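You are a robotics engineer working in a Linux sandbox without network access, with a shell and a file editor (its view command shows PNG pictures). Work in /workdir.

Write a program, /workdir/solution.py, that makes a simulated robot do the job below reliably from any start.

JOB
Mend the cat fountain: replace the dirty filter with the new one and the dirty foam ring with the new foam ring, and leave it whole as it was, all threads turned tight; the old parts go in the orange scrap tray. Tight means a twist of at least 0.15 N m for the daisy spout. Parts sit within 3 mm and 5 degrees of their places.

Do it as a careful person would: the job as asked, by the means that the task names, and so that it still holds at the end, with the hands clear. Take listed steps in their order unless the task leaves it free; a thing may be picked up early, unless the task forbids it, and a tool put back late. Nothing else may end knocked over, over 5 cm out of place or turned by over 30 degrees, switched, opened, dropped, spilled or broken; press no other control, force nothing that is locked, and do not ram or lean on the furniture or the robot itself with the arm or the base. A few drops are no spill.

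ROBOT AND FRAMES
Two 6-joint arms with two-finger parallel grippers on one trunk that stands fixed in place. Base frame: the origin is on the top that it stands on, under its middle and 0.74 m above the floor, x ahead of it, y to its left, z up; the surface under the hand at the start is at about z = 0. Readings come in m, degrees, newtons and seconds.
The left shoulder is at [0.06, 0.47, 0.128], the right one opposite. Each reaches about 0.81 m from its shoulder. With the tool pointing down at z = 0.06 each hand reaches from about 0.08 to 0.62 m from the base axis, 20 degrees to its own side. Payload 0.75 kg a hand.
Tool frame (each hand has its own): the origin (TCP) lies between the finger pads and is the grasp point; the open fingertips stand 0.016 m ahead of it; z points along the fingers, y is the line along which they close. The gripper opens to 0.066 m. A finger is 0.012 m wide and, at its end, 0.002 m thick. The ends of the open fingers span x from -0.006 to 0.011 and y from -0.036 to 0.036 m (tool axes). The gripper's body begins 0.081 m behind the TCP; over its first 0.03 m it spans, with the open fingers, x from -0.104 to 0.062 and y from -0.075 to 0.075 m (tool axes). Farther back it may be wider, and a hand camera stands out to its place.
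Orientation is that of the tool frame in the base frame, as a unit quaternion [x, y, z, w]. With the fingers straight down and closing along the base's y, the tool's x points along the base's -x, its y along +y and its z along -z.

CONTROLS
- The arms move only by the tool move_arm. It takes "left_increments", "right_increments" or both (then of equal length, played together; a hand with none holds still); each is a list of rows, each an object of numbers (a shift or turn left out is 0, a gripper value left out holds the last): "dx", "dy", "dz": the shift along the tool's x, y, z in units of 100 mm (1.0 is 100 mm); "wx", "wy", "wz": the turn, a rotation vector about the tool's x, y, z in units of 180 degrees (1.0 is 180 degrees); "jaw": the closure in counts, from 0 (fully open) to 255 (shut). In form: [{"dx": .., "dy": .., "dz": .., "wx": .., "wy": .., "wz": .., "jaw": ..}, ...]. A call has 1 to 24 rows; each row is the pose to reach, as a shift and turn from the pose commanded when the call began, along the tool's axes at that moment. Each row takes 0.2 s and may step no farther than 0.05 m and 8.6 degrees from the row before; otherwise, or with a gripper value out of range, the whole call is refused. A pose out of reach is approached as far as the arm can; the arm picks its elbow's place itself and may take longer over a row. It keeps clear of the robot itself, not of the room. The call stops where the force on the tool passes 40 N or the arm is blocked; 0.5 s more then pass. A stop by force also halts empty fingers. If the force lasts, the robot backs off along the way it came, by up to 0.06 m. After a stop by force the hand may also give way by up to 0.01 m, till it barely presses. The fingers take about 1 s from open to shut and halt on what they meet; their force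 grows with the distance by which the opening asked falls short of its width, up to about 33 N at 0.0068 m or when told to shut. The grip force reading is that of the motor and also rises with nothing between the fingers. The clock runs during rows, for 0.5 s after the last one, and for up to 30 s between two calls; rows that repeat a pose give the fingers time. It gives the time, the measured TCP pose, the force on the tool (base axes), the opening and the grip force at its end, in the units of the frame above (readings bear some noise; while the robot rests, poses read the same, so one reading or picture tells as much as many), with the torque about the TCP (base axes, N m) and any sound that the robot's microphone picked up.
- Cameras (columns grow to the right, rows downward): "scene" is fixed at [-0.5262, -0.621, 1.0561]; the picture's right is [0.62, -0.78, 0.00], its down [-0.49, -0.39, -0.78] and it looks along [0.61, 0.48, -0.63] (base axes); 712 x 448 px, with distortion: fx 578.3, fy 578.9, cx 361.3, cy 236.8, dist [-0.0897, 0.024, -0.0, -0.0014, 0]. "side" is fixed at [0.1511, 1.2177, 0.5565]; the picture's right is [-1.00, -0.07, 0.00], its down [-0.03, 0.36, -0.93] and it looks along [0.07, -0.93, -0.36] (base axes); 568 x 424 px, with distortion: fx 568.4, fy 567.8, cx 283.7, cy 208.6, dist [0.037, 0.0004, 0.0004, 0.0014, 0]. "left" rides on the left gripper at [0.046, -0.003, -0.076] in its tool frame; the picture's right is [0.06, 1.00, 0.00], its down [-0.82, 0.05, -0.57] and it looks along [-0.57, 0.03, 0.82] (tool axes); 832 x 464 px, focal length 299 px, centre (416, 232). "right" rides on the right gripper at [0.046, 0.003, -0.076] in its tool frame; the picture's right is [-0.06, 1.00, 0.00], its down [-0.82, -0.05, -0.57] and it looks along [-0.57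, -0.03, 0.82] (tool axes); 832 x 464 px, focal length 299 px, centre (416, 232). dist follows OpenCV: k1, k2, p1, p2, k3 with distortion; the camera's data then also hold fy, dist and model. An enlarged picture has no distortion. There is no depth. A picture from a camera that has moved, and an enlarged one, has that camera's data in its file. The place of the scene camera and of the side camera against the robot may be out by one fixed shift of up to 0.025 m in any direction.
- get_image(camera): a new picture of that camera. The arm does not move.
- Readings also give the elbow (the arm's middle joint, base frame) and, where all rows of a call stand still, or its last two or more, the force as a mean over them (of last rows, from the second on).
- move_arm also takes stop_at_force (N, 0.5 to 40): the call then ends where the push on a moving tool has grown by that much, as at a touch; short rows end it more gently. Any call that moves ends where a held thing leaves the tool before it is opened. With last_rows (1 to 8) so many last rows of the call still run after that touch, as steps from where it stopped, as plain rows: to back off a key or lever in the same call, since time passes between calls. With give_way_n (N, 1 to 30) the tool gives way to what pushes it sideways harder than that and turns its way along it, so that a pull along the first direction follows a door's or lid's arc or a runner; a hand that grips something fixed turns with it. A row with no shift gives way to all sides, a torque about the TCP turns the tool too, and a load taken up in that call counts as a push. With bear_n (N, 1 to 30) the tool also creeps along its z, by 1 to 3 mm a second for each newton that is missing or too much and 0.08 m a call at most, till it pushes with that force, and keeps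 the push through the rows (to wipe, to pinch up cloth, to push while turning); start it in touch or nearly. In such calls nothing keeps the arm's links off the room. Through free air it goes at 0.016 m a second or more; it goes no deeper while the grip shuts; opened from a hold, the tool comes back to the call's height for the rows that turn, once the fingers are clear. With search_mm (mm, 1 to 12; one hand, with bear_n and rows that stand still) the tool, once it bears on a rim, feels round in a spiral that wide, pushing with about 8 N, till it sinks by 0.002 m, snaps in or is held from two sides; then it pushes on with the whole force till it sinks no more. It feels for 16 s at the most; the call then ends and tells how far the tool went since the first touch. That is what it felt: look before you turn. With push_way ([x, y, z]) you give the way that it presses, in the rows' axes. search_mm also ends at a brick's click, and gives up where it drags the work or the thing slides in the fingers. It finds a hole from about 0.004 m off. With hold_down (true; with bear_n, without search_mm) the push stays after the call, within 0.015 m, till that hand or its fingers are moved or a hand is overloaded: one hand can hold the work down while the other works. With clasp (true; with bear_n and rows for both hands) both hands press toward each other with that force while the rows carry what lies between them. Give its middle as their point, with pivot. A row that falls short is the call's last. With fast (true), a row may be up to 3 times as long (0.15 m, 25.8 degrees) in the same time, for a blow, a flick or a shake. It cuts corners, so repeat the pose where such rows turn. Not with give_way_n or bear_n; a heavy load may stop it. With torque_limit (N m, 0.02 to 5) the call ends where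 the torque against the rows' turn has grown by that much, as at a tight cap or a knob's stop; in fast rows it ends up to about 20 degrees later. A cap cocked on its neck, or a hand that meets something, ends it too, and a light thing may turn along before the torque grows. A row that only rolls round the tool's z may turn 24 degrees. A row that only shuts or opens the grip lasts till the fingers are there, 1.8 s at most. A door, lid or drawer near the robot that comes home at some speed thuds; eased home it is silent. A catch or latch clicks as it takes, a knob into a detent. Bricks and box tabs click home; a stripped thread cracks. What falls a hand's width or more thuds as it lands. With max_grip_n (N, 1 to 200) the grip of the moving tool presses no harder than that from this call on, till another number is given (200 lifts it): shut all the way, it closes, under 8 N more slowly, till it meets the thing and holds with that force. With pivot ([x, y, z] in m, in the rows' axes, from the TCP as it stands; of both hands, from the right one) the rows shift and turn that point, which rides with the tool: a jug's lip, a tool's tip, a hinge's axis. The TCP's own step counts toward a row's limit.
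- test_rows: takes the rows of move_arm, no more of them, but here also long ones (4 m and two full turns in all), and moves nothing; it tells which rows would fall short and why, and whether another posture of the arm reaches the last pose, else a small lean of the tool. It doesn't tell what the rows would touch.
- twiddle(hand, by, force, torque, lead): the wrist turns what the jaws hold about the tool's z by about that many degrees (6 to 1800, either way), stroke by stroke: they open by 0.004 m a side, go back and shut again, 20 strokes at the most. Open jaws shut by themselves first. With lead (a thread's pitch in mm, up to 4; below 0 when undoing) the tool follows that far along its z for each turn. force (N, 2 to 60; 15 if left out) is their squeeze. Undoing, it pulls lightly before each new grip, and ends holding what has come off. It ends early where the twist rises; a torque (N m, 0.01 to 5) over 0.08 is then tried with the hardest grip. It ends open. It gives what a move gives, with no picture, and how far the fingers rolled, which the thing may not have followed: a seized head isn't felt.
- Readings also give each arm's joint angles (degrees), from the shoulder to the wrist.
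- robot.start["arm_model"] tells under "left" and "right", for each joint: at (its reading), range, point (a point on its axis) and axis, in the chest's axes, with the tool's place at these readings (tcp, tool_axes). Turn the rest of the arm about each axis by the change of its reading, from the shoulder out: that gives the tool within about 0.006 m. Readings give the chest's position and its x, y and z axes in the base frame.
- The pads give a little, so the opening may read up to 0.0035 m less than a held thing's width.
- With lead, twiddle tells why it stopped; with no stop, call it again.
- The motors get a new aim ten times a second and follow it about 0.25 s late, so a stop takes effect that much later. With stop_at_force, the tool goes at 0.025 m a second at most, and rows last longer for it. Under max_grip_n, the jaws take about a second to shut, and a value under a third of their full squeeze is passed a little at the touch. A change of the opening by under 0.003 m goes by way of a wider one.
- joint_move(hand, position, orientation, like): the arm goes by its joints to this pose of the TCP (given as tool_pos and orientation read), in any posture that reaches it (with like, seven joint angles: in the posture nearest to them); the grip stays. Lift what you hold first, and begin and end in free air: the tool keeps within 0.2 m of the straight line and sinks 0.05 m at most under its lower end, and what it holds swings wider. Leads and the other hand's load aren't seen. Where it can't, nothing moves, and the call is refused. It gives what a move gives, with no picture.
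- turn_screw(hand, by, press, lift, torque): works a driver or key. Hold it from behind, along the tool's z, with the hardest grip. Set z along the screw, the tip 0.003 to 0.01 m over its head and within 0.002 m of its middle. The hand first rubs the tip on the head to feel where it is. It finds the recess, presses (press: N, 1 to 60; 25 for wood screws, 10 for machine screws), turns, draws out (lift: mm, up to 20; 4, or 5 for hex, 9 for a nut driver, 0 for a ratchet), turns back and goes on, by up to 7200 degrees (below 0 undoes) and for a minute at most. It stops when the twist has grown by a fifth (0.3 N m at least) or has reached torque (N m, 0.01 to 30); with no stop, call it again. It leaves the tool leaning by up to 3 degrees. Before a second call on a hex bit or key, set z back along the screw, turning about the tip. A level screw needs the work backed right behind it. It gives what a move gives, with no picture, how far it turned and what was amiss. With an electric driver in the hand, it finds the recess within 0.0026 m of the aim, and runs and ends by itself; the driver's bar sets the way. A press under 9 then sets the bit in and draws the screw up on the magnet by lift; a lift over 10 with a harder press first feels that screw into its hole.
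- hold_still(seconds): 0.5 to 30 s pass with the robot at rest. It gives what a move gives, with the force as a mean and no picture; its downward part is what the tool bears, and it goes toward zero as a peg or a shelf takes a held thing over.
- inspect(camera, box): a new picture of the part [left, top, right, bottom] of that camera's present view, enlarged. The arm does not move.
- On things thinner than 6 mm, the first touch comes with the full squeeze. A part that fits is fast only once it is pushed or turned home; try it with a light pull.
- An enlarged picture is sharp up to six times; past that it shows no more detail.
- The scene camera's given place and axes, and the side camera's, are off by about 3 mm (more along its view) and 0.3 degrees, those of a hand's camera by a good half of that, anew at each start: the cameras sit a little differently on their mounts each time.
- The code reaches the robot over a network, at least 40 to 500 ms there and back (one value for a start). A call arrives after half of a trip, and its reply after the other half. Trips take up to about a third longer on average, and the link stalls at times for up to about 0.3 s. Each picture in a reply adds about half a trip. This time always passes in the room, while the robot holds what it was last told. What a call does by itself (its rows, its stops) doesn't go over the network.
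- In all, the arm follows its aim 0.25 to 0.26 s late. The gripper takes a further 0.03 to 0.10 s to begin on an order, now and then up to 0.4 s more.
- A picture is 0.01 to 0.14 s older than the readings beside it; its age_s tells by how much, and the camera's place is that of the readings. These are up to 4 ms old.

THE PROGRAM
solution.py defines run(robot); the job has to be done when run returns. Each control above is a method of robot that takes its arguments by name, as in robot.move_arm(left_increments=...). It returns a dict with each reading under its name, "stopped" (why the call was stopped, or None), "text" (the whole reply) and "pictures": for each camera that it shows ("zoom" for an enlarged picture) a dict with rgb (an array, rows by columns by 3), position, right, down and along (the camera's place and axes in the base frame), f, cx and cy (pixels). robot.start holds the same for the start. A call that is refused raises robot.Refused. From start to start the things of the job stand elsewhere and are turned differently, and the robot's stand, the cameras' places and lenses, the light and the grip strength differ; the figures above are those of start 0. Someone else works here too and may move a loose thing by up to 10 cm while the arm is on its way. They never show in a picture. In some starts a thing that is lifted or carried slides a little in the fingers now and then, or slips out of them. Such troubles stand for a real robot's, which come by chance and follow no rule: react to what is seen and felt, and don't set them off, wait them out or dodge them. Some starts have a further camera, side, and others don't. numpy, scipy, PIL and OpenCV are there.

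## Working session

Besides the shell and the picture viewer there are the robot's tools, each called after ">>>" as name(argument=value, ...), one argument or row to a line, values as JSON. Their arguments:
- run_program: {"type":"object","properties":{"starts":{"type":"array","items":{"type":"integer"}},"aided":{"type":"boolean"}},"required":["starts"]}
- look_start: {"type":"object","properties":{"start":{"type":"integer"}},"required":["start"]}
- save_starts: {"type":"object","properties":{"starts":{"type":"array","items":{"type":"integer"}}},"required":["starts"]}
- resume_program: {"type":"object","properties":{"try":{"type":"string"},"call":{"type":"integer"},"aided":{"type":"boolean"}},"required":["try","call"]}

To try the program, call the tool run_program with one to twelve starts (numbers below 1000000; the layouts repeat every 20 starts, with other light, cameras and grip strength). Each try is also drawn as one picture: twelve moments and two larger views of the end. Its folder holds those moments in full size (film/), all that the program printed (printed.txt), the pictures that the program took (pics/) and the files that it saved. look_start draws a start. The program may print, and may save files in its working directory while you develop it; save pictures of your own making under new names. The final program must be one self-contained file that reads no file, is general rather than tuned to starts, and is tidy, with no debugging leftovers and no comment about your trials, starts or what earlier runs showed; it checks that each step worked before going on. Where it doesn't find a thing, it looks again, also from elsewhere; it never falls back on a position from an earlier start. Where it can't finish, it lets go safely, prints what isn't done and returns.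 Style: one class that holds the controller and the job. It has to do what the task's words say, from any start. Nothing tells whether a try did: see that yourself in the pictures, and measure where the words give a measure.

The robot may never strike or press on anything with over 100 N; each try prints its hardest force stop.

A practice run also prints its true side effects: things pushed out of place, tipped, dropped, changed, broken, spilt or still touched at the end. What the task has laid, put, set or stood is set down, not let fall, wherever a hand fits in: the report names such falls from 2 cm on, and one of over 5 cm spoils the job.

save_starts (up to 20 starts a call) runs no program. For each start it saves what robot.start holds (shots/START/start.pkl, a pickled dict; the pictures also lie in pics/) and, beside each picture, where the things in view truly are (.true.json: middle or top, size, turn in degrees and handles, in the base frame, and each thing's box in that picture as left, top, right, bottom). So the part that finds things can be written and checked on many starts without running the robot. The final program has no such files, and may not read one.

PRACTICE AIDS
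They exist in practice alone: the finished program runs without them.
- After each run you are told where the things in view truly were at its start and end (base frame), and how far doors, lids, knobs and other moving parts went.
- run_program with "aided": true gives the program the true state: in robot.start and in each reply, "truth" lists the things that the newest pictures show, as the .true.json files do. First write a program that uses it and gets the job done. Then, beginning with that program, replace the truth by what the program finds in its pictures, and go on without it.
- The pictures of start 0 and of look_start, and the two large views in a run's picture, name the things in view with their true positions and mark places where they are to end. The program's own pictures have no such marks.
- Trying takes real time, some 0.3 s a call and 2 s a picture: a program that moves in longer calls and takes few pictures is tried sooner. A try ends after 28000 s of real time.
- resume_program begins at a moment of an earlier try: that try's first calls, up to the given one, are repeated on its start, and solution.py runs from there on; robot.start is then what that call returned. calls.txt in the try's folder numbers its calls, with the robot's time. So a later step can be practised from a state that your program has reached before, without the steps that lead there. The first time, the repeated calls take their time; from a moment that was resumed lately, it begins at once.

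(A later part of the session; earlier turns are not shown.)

```bash
cd /workdir/dev; sed -n 1,320p k_job.py
```

```text
    # ---------------------------------------------------------------- keeping track of the parts

    def note(self, name, pose):
        """Keep a part's measured pose. Its turn about its own axis does not show, and stays as it was."""
        self.poses[name] = (pose[0], self.aligned(self.poses.get(name, pose)[1], pose[1][:, 2]))

    def by_the_bowl(self, name):
        return np.linalg.norm((self.poses[name][0] - self.poses[BOWL][0])[:2]) < 0.108

    def see_bowl(self, view, reach=0.0):
        """Measure the fountain's place, by the dish while that is on, else by the bowl's rim. Gives whether it was seen."""
        if DISH in self.stack:
            found = self.find_dashes(view, self.poses[DISH][0])
            if found and self.lean_of(found.pose) > 2 * DEG:
                self.note(DISH, found.pose)
            elif found:
                self.put_bowl(found.middle)
        else:
            steps, (place, axes) = np.arange(-reach, reach + 0.001, 0.04), self.poses[BOWL]
            found = self.best_fit([view], BOWL, [((place + [x, y, 0], axes), [0.004, 0.004, 0.0005, 0.2 * DEG])
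                                                 for x in steps for y in steps], 0.025)
            if found:
                self.put_bowl(found.pose[0])
        return found is not None

    def see(self, views, name, centre, reach=0.0):
        """Measure a part where it is thought to be or, failing that, within reach of centre. Gives whether it was seen."""
        if name == BOWL or name in self.stack:
            return self.see_bowl(views[-1]) or (reach > 0 and self.see_bowl(views[-1], reach))
        if name == DISH:
            found = self.find_dashes(views[-1], self.poses[DISH][0] * [1, 1, 0])
            if found:
                self.note(name, (np.r_[found.middle, 0], np.eye(3)))
            return found is not None
        found = None
        if name in self.poses:
            askew = self.by_the_bowl(name) or self.toppled(self.poses[name])
            spread = [0.004, 0.004, 0.005, 6 * DEG] if askew else [0.004, 0.004, 0.0015, DEG]
            found = self.best_fit(views, name, [(self.poses[name], spread)], 0.015)
        if reach and (found is None or found.support < 0.75):
            found = max(filter(None, (found, self.spot_part(views, name, centre, reach))), key=lambda fit: fit.support, default=None)
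        if found:
            self.note(name, found.pose)
        return found is not None

    def see_held(self, hand):
        """Check that the hand still holds its part, and measure how that sits in the fingers. Gives the view."""
        arm, view = self.arms[hand], self.look(hand)
        name, (place, axes) = arm.holds, self.poses[arm.holds]
        self.check_grip(hand)
        if name == DISH:
            found = self.find_dashes(view, place)
        else:
            spread = [0.002, 0.002, 0.002, (0.3 if name == SPOUT and self.slant(hand) < 3 * DEG else 4) * DEG]
            found = self.best_fit([view], name, [((place + view.tool[:, 2] * shift, axes), spread)
                                                 for shift in (0, -0.003, 0.003, -0.006, 0.006)], 0.008)
        if found:
            self.note(name, found.pose)
            arm.in_hand = self.compose(self.inverse((view.tcp, view.tool)), self.poses[name])
        return view

    def slant(self, hand):
        """How far the hand must lean for its part to be upright."""
        return np.arccos(np.clip(-self.arms[hand].in_hand[1][2, 2], -1, 1))

    def circle(self, centre):
        """Views of a place from above and from several sides."""
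        hand = self.by_nearness(centre)[0]
        self.use(hand)
        for side, back in ((0, 0.05), (60, 0.08), (-60, 0.08), (0, 0.16), (120, 0.06), (-120, 0.06)):
            poses = (self.viewpoint(hand, centre, side * DEG, back + more, 0.19, (8 - 200 * more) * DEG) for more in (0, 0.06, 0.12))
            pose = next((pose for pose in poses if pose and self.reaches(hand, *pose)), None)
            if pose:
                self.travel(hand, *pose)
                yield self.look(hand)

    def see_toppled(self, views, name, centre):
        """Find a part that has toppled near centre, in two views at once. Gives whether it was seen."""
        fits = [self.spot_part(pair, name, centre, 0.16, toppled=True) for pair in zip(np.roll(views, 1), views)]
        found = max(filter(None, fits), key=lambda fit: fit.support, default=None)
        if found:
            self.poses[name] = found.pose
        return found is not None

    def search(self, name):
        """Look for a part where it was last, then in the bowl, then all over the table."""
        for centre in [self.poses[known][0] for known in dict.fromkeys((name, BOWL)) if known in self.poses]:
            views = []
            for view in self.circle(centre):
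                views.append(view)
                if self.see([view], name, centre, 0.16):
                    return
            if self.parts[name].topples and self.see_toppled(views, name, centre):
                return
        for view in map(self.prepare, self.look_all_over()):
            if self.see([view], name, view.place, 0.4):
                return
            found = self.parts[name].topples and self.spot_part([view], name, view.place, 0.4, toppled=True)
            if found and found.support > 0.72:
                self.poses[name] = found.pose
                return
        raise Trouble(f"the {name} is nowhere to be seen")

    def tray_views(self, hand):
        """Views of the tray from either side, past what the hand holds."""
        for side in (0.09, -0.09):
            aim = self.tray[0][:2] + side * self.heading(self.bearing(hand, self.tray[0]) + np.pi / 2)
            poses = (self.viewpoint(hand, aim, 0, back, z, pitch * DEG)
                     for back, z, pitch in ((0.05, 0.26, 0), (0.0, 0.26, 12), (0.09, 0.23, -10), (0.14, 0.2, -20)))
            pose = next(filter(None, poses), None)
            if pose:
                self.travel(hand, *pose)
                yield self.look(hand)

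    def find_tray(self, hand):
        """Look at the tray until two measures agree; where it is not seen, look all over the table."""
        for _ in range(4):
            before = self.tray
            if before is None or not self.see_tray(list(self.tray_views(hand))):
                self.tray = None
                if not self.see_tray(self.look_all_over()):
                    break
            elif np.linalg.norm(self.tray[0] - before[0]) < 0.02:
                return
        raise Trouble("the scrap tray is nowhere to be seen")

    # ---------------------------------------------------------------- taking and setting down

    def opening_for(self, name):
        return min(OPEN, self.parts[name].width + 0.012)

    def caught(self, name):
        """Whether a ring is pinched on the bowl's wall."""
        foot = self.poses[name][0] - self.poses[BOWL][0]
        return (name in RINGS and not self.on_edge(name) and abs(np.linalg.norm(foot[:2]) - 0.09) < 0.011
                and foot[2] < self.parts[BOWL].face[2] - 0.004)

    def on_edge(self, name):
        return name in RINGS and self.toppled(self.poses[name])

    def grasp_pose(self, name, tool):
        part, (foot, axes) = self.parts[name], self.poses[name]
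        if self.on_edge(name):
            return foot + axes[:, 2] * part.height / 2 - tool[:, 2] * (part.radius - 0.003), tool
        pads = foot + axes[:, 2] * (part.grip - PAD + 0.004 * abs(tool[:, 0] @ axes[:, 2]) - 0.005 * self.caught(name))
        return pads - tool @ [0.002 * (name in RINGS), 0, PAD], tool

    def upright_grasps(self, hand, name, lean):
        """Tool axes for taking a part across its width, and their costs. On a ring the hand leans against its axis by lean
        at least; on the other parts it leans only where nothing else will do."""
        ring, caught, (foot, axes) = name in RINGS, self.caught(name), self.poses[name]
        steepest = 50 if ring else 0 if name in self.stack else 30
        pitches = np.arange(-steepest, steepest + 1, 10) * DEG
        tilt = self.aligned(np.eye(3), axes[:, 2] if self.lean_of(self.poses[name]) > 3 * DEG else UP)
        outward = self.bearing(hand, foot)
        if name not in self.stack and self.by_the_bowl(name):
            outward = self.angle_of(foot - self.poses[BOWL][0])
        for yaw in outward + np.arange(0, 360, 90 if caught else 15) * DEG:
            for pitch in pitches[np.abs(pitches) >= -lean * ring - DEG]:
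                tool = tilt @ self.downward(yaw, pitch)
                yield tool, ((20 if caught else 3) * pitch ** 2 + 0.1 * (pitch > 0) + 2 * self.lean_of((foot, tool)) ** 2
                             + 20 * (abs(pitch) > self.parts[name].slant))

    def toppled_grasps(self, name):
        """Tool axes for taking a toppled part, and their costs: a ring by its faces, the spout by its head from near its top."""
        ring, axis = name in RINGS, self.poses[name][1][:, 2]
        for yaw in self.angle_of(axis) + np.arange(90 * ring, 360, 15 if axis[2] < -0.95 else 180) * DEG:
            for pitch in np.arange(-40, 41, 10) * DEG:
                tool = self.downward(yaw, pitch)
                yield tool, 3 * pitch ** 2 if ring else 10 * np.arccos(np.clip(-tool[:, 2] @ axis, -1, 0.8))

    def plan_grasp(self, hand, name, lean):
        """The best grasp of a part, unlike those that failed."""
        part, choices = self.parts[name], []
        part.width = part.height if self.on_edge(name) else PARTS[name]["width"]
        for tool, cost in self.toppled_grasps(name) if self.toppled(self.poses[name]) else self.upright_grasps(hand, name, lean):
            tried = sum(np.linalg.norm(self.turn_of(tool.T @ failed)) < 12 * DEG for failed in self.failed_grasps[name])
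            choices.append((*self.grasp_pose(name, tool), cost + 3 * tried))
        return choices[self.easiest(hand, name, self.opening_for(name), choices)][:2]

    def view_grasp(self, hand, name, place, tool):
        """Measure a part, and the bowl if that is in the way, from over the grasp. Gives the views."""
        crowded, toppled, views = name not in self.stack and self.by_the_bowl(name), self.toppled(self.poses[name]), []
        upright = self.aligned(tool, -UP)
        axes = upright if toppled and self.reaches(hand, place, upright) else tool
        for side in (-0.03, 0.03) if crowded or toppled else (0,):
            aside = self.overhead(hand, place + side * tool[:, 1] * [1, 1, 0])
            self.travel(hand, aside if side and self.reaches(hand, aside, axes) else place, axes)
            views.append(self.look(hand))
        if crowded and not self.see(views, BOWL, None, 0.04):
            self.search(BOWL)
        if not self.see(views, name, self.poses[name][0], 0.12):
            self.search(name)
        self.travel(hand, place, tool)
        return views

    def works_up(self, name):
        """Whether a ring that is pinched on the bowl's wall is still on its way to the top."""
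        heights = self.heights[name]
        heights.append(self.poses[name][0][2])
        stalled = len(heights) > 2 and heights[-1] < heights[-3] + 0.002
        if stalled and heights[-1] < 0.05:
            raise Trouble(f"the {name} is stuck fast on the bowl's wall")
        return not stalled

    def steady_bowl(self, hand):
        """Hold the bowl still by its riser for a while."""
        choices = [(self.poses[BOWL][0] + UP * 0.1, self.downward(yaw * DEG), 0) for yaw in range(0, 360, 30)]
        place, tool, _ = choices[self.easiest(hand, BOWL, 0.03, choices)]
        self.set_fingers(hand, 0.03)
        self.travel(hand, place, tool, within=0.001)
        self.glide(hand, place, tool, stride=0.008)
        self.set_fingers(hand, 0, 8)
        self.call("hold_still", seconds=30)
        self.set_fingers(hand, 0.03)
        self.rise(hand)
        self.set_fingers(hand, OPEN)

    def approach(self, hand, name, lean):
        """Bring the open fingers round a part."""
        self.use(hand)
        self.set_fingers(hand, OPEN)
        for _ in range(15):
            (place, tool), (foot, axes), bowl = self.plan_grasp(hand, name, lean), self.poses[name], self.poses[BOWL][0]
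            self.arms[hand].grasp = tool
            views = self.view_grasp(hand, name, place, tool)
            if self.caught(name) and self.works_up(name):
                self.steady_bowl(hand)
            elif (np.linalg.norm([self.poses[name][0] - foot, self.poses[BOWL][0] - bowl], axis=1).max() < 0.006
                  and self.poses[name][1][:, 2] @ axes[:, 2] > np.cos(5 * DEG)):
                break
        else:
            raise Trouble(f"the {name} does not stay in one place")
        hover = UP * (0.06 if self.toppled(self.poses[name]) else self.parts[name].height + 0.03 - self.parts[name].grip)
        if self.by_the_bowl(name) and name not in self.stack:
            hover[2] = max(hover[2] + 0.005, 0.1 - place[2])
        self.set_fingers(hand, self.opening_for(name))
        self.settle(hand, self.grasp_pose(name, tool)[0] + hover, tool)
        if name not in self.stack:
            before = self.poses[name][0]
            if not self.see(views + [self.look(hand)], name, before) or np.linalg.norm(self.poses[name][0] - before) > 0.008:
                raise Trouble(f"the {name} is no longer under the hand")
        place = self.grasp_pose(name, tool)[0]
        if not self.glide(hand, place, tool, stride=0.008) and self.pose(hand)[0][2] > place[2] + 0.005:
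            raise Trouble(f"the fingers cannot get round the {name}")

    def close_on(self, hand, name):
        self.set_fingers(hand, 0, self.parts[name].force)
        if not self.grips(hand, name):
            self.set_fingers(hand, self.opening_for(name))
            raise Trouble(f"the fingers missed the {name}")

    def pull(self, hand):
        """Go a little way up. Gives the force that this takes."""
        arm, (place, tool) = self.arms[hand], self.pose(hand)
        arm.strain = 0.0
        self.glide(hand, place + UP * 0.007, tool, stride=0.007)
        return arm.strain

    def ease_out(self, hand, name):
        """Take hold of a ring that may be pinched in the bowl, and give it time to yield while the bowl's weight hangs on it."""
        place, tool = self.pose(hand)
        unladen = self.pull(hand)
        self.glide(hand, place, tool, stride=0.007)
        self.close_on(hand, name)
        for _ in range(5):
            laden = self.pull(hand) > unladen + 3
            if not self.grips(hand, name):
                raise Trouble(f"the {name} has left the {hand} hand")
            if not laden:
                return
            self.call("hold_still", seconds=30)
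        self.glide(hand, place, tool, stride=0.003)
        raise Trouble(f"the {name} does not come out of the bowl")

    def pick(self, hand, name, lean):
        """Take a part and lift it clear."""
        arm, part = self.arms[hand], self.parts[name]
        try:
            self.approach(hand, name, lean)
        except Trouble:
            self.failed_grasps[name].append(arm.grasp)
            raise
        unscrewing = name == SPOUT and name in self.stack
        if unscrewing:
            self.unscrew(hand)
        place, tool = self.pose(hand)
        foot, axes = self.compose(self.inverse((place, tool)), self.poses[name])
        clear = place + UP * max(part.entry - self.poses[name][0][2], 0.005)
        if name in RINGS and name not in self.stack and self.by_the_bowl(name):
            self.ease_out(hand, name)
        elif not unscrewing:
            self.close_on(hand, name)
        axes = self.aligned(axes, axes[:, 2] * ([0, 1, 0] if self.on_edge(name) else [1, 0, 1]))
        arm.holds, arm.in_hand = name, (np.r_[foot[0], -axes[1, 2] * part.height / 2, foot[2]], axes)
        self.stack = [other for other in self.stack if other != name]
        if self.by_the_bowl(name) and clear[2] > self.pose(hand)[0][2]:
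            self.glide(hand, clear, tool, stride=0.012)
        self.rise(hand)
        self.see_held(hand)

    def carrying_pose(self, hand, foot, yaw):
        """The tool pose that holds its part there, turned by yaw and as upright as the hand can lean."""
        arm = self.arms[hand]
        axes, lean = arm.in_hand[1], min(self.slant(hand), MOST_LEAN)
        up = np.r_[np.sin(lean) * self.heading(self.angle_of(axes[:, 2])), -np.cos(lean)]
        rest = self.resting(arm.holds, foot, self.turn(UP * yaw) @ self.aligned(axes, up).T @ axes)
        return self.compose(rest, self.inverse(arm.in_hand))

    def plan_setting(self, hand, foot):
        """The best turn in which to set the held part down there; dish and cage keep the one that they had."""
        name, yaws = self.arms[hand].holds, np.arange(-180, 180, 10) * DEG
        choices = [(*self.carrying_pose(hand, foot, yaw), 3 * abs(yaw) * (name in (DISH, CAGE))) for yaw in yaws]
        return yaws[self.easiest(hand, name, self.opening_for(name), choices)]

    def lower(self, hand, foot, yaw, start):
        """Lower the held part, from this height of its foot on, until it rests. Gives how far above foot it does."""
        place, tool = self.carrying_pose(hand, foot, yaw)
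        self.settle(hand, place + UP * (start - foot[2]), tool)
```

```bash
cd /workdir/dev; sed -n 321,620p k_job.py; cat k_end.py
```

```text
        self.glide(hand, place - UP * 0.006, tool, stride=0.002 if self.arms[hand].holds == SPOUT else 0.003)
        return self.pose(hand)[0][2] - place[2]

    def release(self, hand):
        """Let go of the part where it rests, and go up."""
        arm, (place, tool) = self.arms[hand], self.pose(hand)
        name, arm.holds = arm.holds, None
        self.poses[name] = self.compose((place, tool), arm.in_hand)
        self.bear(hand)
        self.set_fingers(hand, self.opening_for(name))
        away = -0.04 * tool[:, 2] if self.slant(hand) > MOST_LEAN else UP * (self.parts[name].height + 0.024 - self.parts[name].grip)
        self.glide(hand, place + away, tool)
        self.rise(hand)
        self.set_fingers(hand, OPEN)

    def set_down(self, hand, foot):
        """Set the held part down on the table or in the tray."""
        name, yaw = self.arms[hand].holds, self.plan_setting(hand, foot)
        self.travel(hand, *self.carrying_pose(hand, foot, yaw))
        self.see_held(hand)
        self.move(hand, *self.carrying_pose(hand, foot + UP * 0.035, yaw), step=0.02)
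        if self.lower(hand, foot, yaw, foot[2] + 0.018) > 0.009:
            self.spots[len(self.spots)] = (foot, self.parts[name].radius)
            raise Trouble(f"something lies where the {name} was to go")
        self.release(hand)
        self.poses[name] = (np.r_[self.poses[name][0][:2], foot[2]], self.aligned(self.poses[name][1], UP))
        if not self.see([self.look(hand)], name, foot, 0.08):
            self.search(name)

    def lean_between(self, hand, name, goal):
        """The lean with which a hand carries a part from its place to goal; None if it cannot."""
        leans = [self.lean_for(hand, place) for place in (self.poses[name][0], goal)]
        return None if None in leans else min(leans)

    def set_aside(self, name, hands=None):
        """Move a part to a clear spot that these hands reach."""
        hand = self.by_nearness(self.poses[name][0])[0]
        spot = self.choose_spot(name, hands or [hand])
        lean = self.lean_between(hand, name, spot)
        if lean is None:
            raise Trouble(f"the {name} is out of reach")
        self.pick(hand, name, lean)
        self.set_down(hand, spot)

    def fetch(self, name, goal):
        """Take a part well in a hand that reaches goal, by way of the table if need be. Gives that hand."""
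        for _ in range(6):
            hands = [self.main] if name in (DISH, SPOUT) else self.by_nearness(goal)
            leans = {hand: self.lean_between(hand, name, goal) for hand in hands}
            hand = max((hand for hand in hands if leans[hand] is not None), key=leans.get, default=None)
            if hand is None:
                self.set_aside(name, HANDS)
                continue
            self.pick(hand, name, leans[hand])
            if self.slant(hand) < self.parts[name].slant + 2 * DEG:
                return hand
            self.set_down(hand, self.choose_spot(name, [hand]))
        raise Trouble(f"neither hand can bring the {name} to its place")

    # ---------------------------------------------------------------- the spout's thread

    def regrip_spout(self, hand, wrist, foot):
        """Turn the open hand back to this wrist angle, centre it on the spout, whose foot is at this height, and take hold."""
        self.bear(hand)
        self.roll(hand, wrist - self.wrist(hand))
        self.see_bowl(self.look(hand))
        self.settle(hand, self.poses[BOWL][0] + UP * (foot + self.parts[SPOUT].grip), self.downward(self.yaw(hand)))
        self.close_on(hand, SPOUT)

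    def unscrew(self, hand):
        """Turn the spout, which stands between the open fingers, until it lifts without the fountain."""
        part = self.parts[SPOUT]
        for stroke in range(7):
            self.regrip_spout(hand, WRIST_END, min(part.seat + stroke * THREAD_LEAD * WRIST_END / np.pi, THREAD_START))
            if stroke == 0:
                self.bear(hand, 0.002)
                self.roll(hand, -20 * DEG, step=4 * DEG)
            self.bear(hand)
            stopped = self.roll(hand, -WRIST_END - self.wrist(hand), THREAD_LEAD, step=8 * DEG)
            if stopped:
                raise Trouble(f"the spout does not turn freely ({stopped})")
            if stroke >= 3:
                place, tool = self.pose(hand)
                self.glide(hand, place + UP * 0.008, tool, stride=0.004)
                dish = self.find_dashes(self.look(hand), self.poses[DISH][0])
                if dish and dish.pose[0][2] - self.parts[DISH].radius * self.lean_of(dish.pose) < self.parts[DISH].seat + 0.003:
                    self.poses[SPOUT] = (self.pose(hand)[0] - UP * part.grip, np.eye(3))
                    return
                self.glide(hand, place, tool, stride=0.003)
                self.bear(hand)
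            self.set_fingers(hand, OPEN)
        raise Trouble("the spout does not come off")

    def twist(self, hand):
        return self.state[hand + "_moment"][2]

    def tighten(self, hand, idle):
        """Turn on in small steps. Gives whether the twist has risen to tight."""
        for step in range(30):
            if self.wrist(hand) > WRIST_END + 8 * DEG or (step > 14 and self.twist(hand) - idle < 0.06):
                break
            self.roll(hand, 1.5 * DEG)
            self.call("hold_still", seconds=0.5)
            if self.twist(hand) - idle > TWIST:
                return True
        return False

    def screw(self, hand):
        """Turn the spout, which is held on the riser's tip, until it is tight; then open the fingers."""
        turned, twists = 0.0, []
        while turned < 6 * 2 * np.pi:
            if self.wrist(hand) > WRIST_END - 15 * DEG:
                self.bear(hand)
                self.set_fingers(hand, OPEN)
                self.regrip_spout(hand, -WRIST_END, max(THREAD_START - THREAD_LEAD * turned / (2 * np.pi), self.parts[SPOUT].seat))
            reach = np.linalg.norm(self.pose(hand)[0][:2] - self.arms[hand].shoulder)
            self.bear(hand, 0.002 if turned < 400 * DEG else 0.001 if turned < 700 * DEG else 0.002 * (reach / 0.3) ** 2)
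            before, step = self.wrist(hand), (7 if turned < 700 * DEG else 3.5) * DEG
            stopped = self.roll(hand, min(WRIST_END - before, 23 * step), THREAD_LEAD, step, torque_limit=0.12)
            turned += self.wrist(hand) - before
            if not stopped:
                twists.append(self.twist(hand))
            elif self.tighten(hand, np.median(twists or [0.05])):
                self.set_fingers(hand, OPEN)
                if turned < 600 * DEG:
                    raise Trouble("the spout jams before it is home")
                return
        self.set_fingers(hand, OPEN)
        raise Trouble("the spout's thread does not catch")

    # ---------------------------------------------------------------- the job

    def in_tray(self, name):
        return (np.abs((self.poses[name][0] - self.tray[0]) @ self.tray[1]) < [*(TRAY_HALF - 0.02), 0.025]).all()

    def tray_place(self, name):
        """The end of the tray that is farther from the other old part, else the one nearer to the fountain."""
        ends = [self.tray[0] + way * 0.034 * self.tray[1][:, 0] for way in (-1, 1)]
        others = [self.poses[other][0] for other in (OLD_FILTER, OLD_FOAM) if other != name and self.in_tray(other)]
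        return max(ends, key=lambda end: np.linalg.norm(end - others[0]) if others else -np.linalg.norm(end - self.poses[BOWL][0]))

    def scrap(self, name):
        """Put an old part in the tray."""
        if self.tray is None:
            self.find_tray(self.main)
        if not self.in_tray(name) or name in self.fallen:
            self.fallen.discard(name)
            hand = self.fetch(name, self.tray_place(name))
            self.find_tray(hand)
            self.set_down(hand, self.tray_place(name))
            self.find_tray(hand)
        if not self.in_tray(name):
            raise Trouble(f"the {name} is not in the tray")

    def slip_on(self, hand):
        """Lower the held part over the riser as far as it goes by itself, feeling round for the way in."""
        name, part = self.arms[hand].holds, self.parts[self.arms[hand].holds]
        rest = THREAD_START if name == SPOUT else part.seat
        yaw = self.plan_setting(hand, self.poses[BOWL][0] + UP * rest)
        self.travel(hand, *self.carrying_pose(hand, self.poses[BOWL][0], yaw))
        if name == SPOUT:
            yaw += WRIST_END + self.wrist(hand)
            self.roll(hand, -WRIST_END - self.wrist(hand))
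        for _ in range(2 if name == SPOUT else 6):
            self.move(hand, *self.carrying_pose(hand, self.poses[BOWL][0] + UP * (part.entry + 0.015), yaw), step=0.008)
            view = self.see_held(hand)
            if name != DISH and not self.see([view], BOWL, None, 0.12):
                raise Trouble("the fountain is not where it was")
            # The fingers push the spout's head aside as they settle between its petals; its foot stays near the tool's axis.
            askew = np.clip(0.75 * self.arms[hand].in_hand[0][:2], -0.002, 0.002) * (name == SPOUT)
            shift = view.tool[:2, :2] @ (askew + FEELING[self.misses[name] % len(FEELING)])
            if self.lower(hand, self.poses[BOWL][0] + np.r_[shift, rest], yaw, part.entry + 0.012) < 0.004:
                return
            self.misses[name] += 1
            self.glide(hand, *self.carrying_pose(hand, self.poses[BOWL][0] + UP * (part.entry + 0.005), yaw))
        raise Trouble(f"the {name} does not go on")

    def seated(self, view, name, slack=0.004):
        """Whether the view shows the top part of the stack in its place."""
        if not self.see([view], BOWL, None, 0.08):
            return False
        seat, axes = self.poses[BOWL][0] + UP * self.parts[name].seat, self.aligned(self.poses[name][1], UP)
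        if name == DISH:
            found = self.find_dashes(view, seat)
        else:
            spread = [0.001, 0.001, 0.003, (1 if name == SPOUT else 3) * DEG]
            found = self.best_fit([view], name, [((seat + UP * rise, axes), spread) for rise in (0, 0.006, 0.012)], 0.003)
        return (found is not None and np.linalg.norm(found.pose[0] - seat) < slack
                and self.lean_of(found.pose) < (1.2 if name == DISH else 5) * DEG)

    def mount(self, name):
        """Put a part on the riser."""
        if name == DISH and not self.see([self.look(self.main)], BOWL, None):
            self.search(BOWL)
        hand = self.fetch(name, self.poses[BOWL][0])
        self.slip_on(hand)
        self.stack.append(name)
        if name == SPOUT:
            self.arms[hand].holds = None
            self.screw(hand)
            self.rise(hand)
        else:
            self.release(hand)
        self.put_bowl(self.poses[BOWL][0])
        if not (self.seated(self.look(hand), name) or any(self.seated(view, name) for view in self.circle(self.poses[BOWL][0]))):
            raise Trouble(f"the {name} does not sit in its place")

    def gather(self):
        """Find the new parts, so that the hands keep clear of them."""
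        for name in (NEW_FOAM, NEW_FILTER):
            if name not in self.poses:
                self.search(name)

    def take_out(self, name):
        if self.by_the_bowl(name):
            self.set_aside(name)

    def recover(self, hand, name):
        """Find a part that has left this hand: back on the riser, or else wherever it lies."""
        under_hand = self.poses[name] = (self.pose(hand)[0] * [1, 1, 0], self.aligned(self.poses[name][1], UP))
        self.fallen.add(name)
        self.set_fingers(hand, OPEN)
        if self.by_the_bowl(name):
            self.stack.append(name)
            self.put_bowl(self.poses[BOWL][0])
            if self.seated(self.look(hand), name, 0.014):
                return
            self.stack.pop()
            self.poses[name] = under_hand
        self.search(name)

    def free_hands(self):
        """Set down what is still held, look for what was lost, and raise the open hands."""
        for hand, arm in self.arms.items():
            name = arm.holds
            if name and self.grips(hand, name):
                self.set_down(hand, self.choose_spot(name, [hand]))
            elif not arm.parked:
                arm.holds = None
                self.set_fingers(hand, min(OPEN, self.gap(hand) + 0.012))
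                self.rise(hand)
                if name:
                    self.recover(hand, name)

    def attempt(self, step, *arguments):
        for tries in range(1, TRIES + 1):
            try:
                if tries > 1:
                    self.free_hands()
                if tries > 1 and self.room is not None:
                    self.search(BOWL)
                return step(*arguments)
            except Trouble as trouble:
                if tries == TRIES:
                    raise
                print(f"Trying again: {trouble}.")

    def plan(self):
        self.survey()
        self.choose_spot(OLD_FILTER, HANDS)
        self.choose_spot(DISH, [self.main])

    def steps(self):
        steps = [("look over the table", self.plan)]
        steps += [(f"take off the {name}", self.take_out, name) for name in (SPOUT, DISH, CAGE)]
        steps += [("find the new parts", self.gather)]
        steps += [(f"scrap the {name}", self.scrap, name) for name in (OLD_FILTER, OLD_FOAM)]
        steps += [("clear the bowl", self.take_out, NEW_FILTER)]
        return steps + [(f"put on the {name}", self.mount, name) for name in (NEW_FOAM, NEW_FILTER, CAGE, DISH, SPOUT)]

    def withdraw(self):
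        """Let go of everything safely and take both hands away."""
        for action, *arguments in [(self.free_hands,)] + [(self.park, hand) for hand in HANDS]:
            try:
                action(*arguments)
            except Trouble as trouble:
                print(f"While withdrawing: {trouble}.")

    def mend(self):
        steps = self.steps()
        for done, (_, step, *arguments) in enumerate(steps):
            try:
                self.attempt(step, *arguments)
            except Trouble as trouble:
                print(f"Giving up: {trouble}. Not done: {', '.join(what for what, *_ in steps[done:])}.")
                break
        else:
            print("The fountain is mended and the old parts are in the tray.")
        self.withdraw()


def run(robot):
    FountainJob(robot).mend()
```

```bash
cd /workdir/dev; ./mkfinal.sh; awk 'length>132 {print FILENAME": "FNR": "length}' k_head.py k_kin.py k_cal.py k_see.py k_map.py k_job.py; cat sub.py; cat ov.sh; cat lg.sh; python -c "import ast;ast.parse(open('../solution.py').read())"; ls ../runs | tail -20; df -h /workdir | tail -1
```

```text
k_head.py: 30: 133
k_head.py: 61: 134
k_kin.py: 210: 136
k_cal.py: 104: 135
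k_map.py: 123: 134
k_map.py: 129: 136
k_map.py: 224: 139
k_map.py: 273: 134
k_job.py: 42: 133
k_job.py: 72: 133
k_job.py: 331: 133
def sub(f,a,b,n=1):
    f='/workdir/dev/'+f; t=open(f).read(); assert t.count(a)==n,(f,a,t.count(a)); open(f,'w').write(t.replace(a,b))
def between(f,a,b,new):
    f='/workdir/dev/'+f; t=open(f).read(); i=t.index(a); j=t.index(b,i) if b else len(t); open(f,'w').write(t[:i]+new+t[j:])
#!/bin/bash
# overview of a batch: troubles only
for d in /workdir/runs/$1_start*; do echo "== $(basename $d) $(grep '^@ STEP' $d/dbg.txt | tail -1 | cut -c1-80) $(grep -c . $d/calls.txt)"; grep -E '^@ (TROUBLE|DONE)' $d/dbg.txt | cut -c1-${2:-150}; done
#!/bin/bash
# compact view of a debug log
cat /workdir/runs/$1*/dbg.txt | grep -v hold_still | sed -e "s/move_arm {'\(.\)[a-z]*_increments': /mv \1/" -e "s/'centre': //" -e "s/'foot_top_z': //" | cut -c1-${2:-160}
041_start306
041_start308
041_start314
041_start315
041_start317
041_start318
041_start320
041_start321
041_start325
041_start328
041_start329
041_start333
042_start10
042_start11
042_start13
042_start14
042_start19
042_start2
042_start4
042_start6
/dev/vda        252G  7.7G   74G  10% /
```

```bash
cd /workdir/dev; cat > unused.py <<'E'
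import ast,re,collections
src=open('/workdir/solution.py').read(); t=ast.parse(src)
words=collections.Counter(re.findall(r'[A-Za-z_][A-Za-z_0-9]*',src))
for n in ast.walk(t):
    if isinstance(n,ast.FunctionDef):
        if words[n.name]<2: print('unused def',n.name)
        st=collections.Counter(); ld=set()
        for m in ast.walk(n):
            if isinstance(m,ast.Name):
                (ld.add(m.id) if isinstance(m.ctx,ast.Load) else st.update([m.id]))
        for a in n.args.args:
            if a.arg not in ld and a.arg!='self': print('unused arg',n.name,a.arg)
        if n.args.args and n.args.args[0].arg=='self' and 'self' not in ld: print('no self',n.name)
        for k in st:
            if k not in ld and k!='_': print('unused local',n.name,k)
for n in t.body:
    if isinstance(n,ast.Assign):
        for m in ast.walk(n.targets[0]):
            if isinstance(m,ast.Name) and words[m.id]<2: print('unused const',m.id)
E
python unused.py
```

```text
unused def __init__
unused def wrap
no self finger_points
unused local fit_part part
unused arg find_fountain views
unused local find_fountain views
no self map_points
no self hand_points
```

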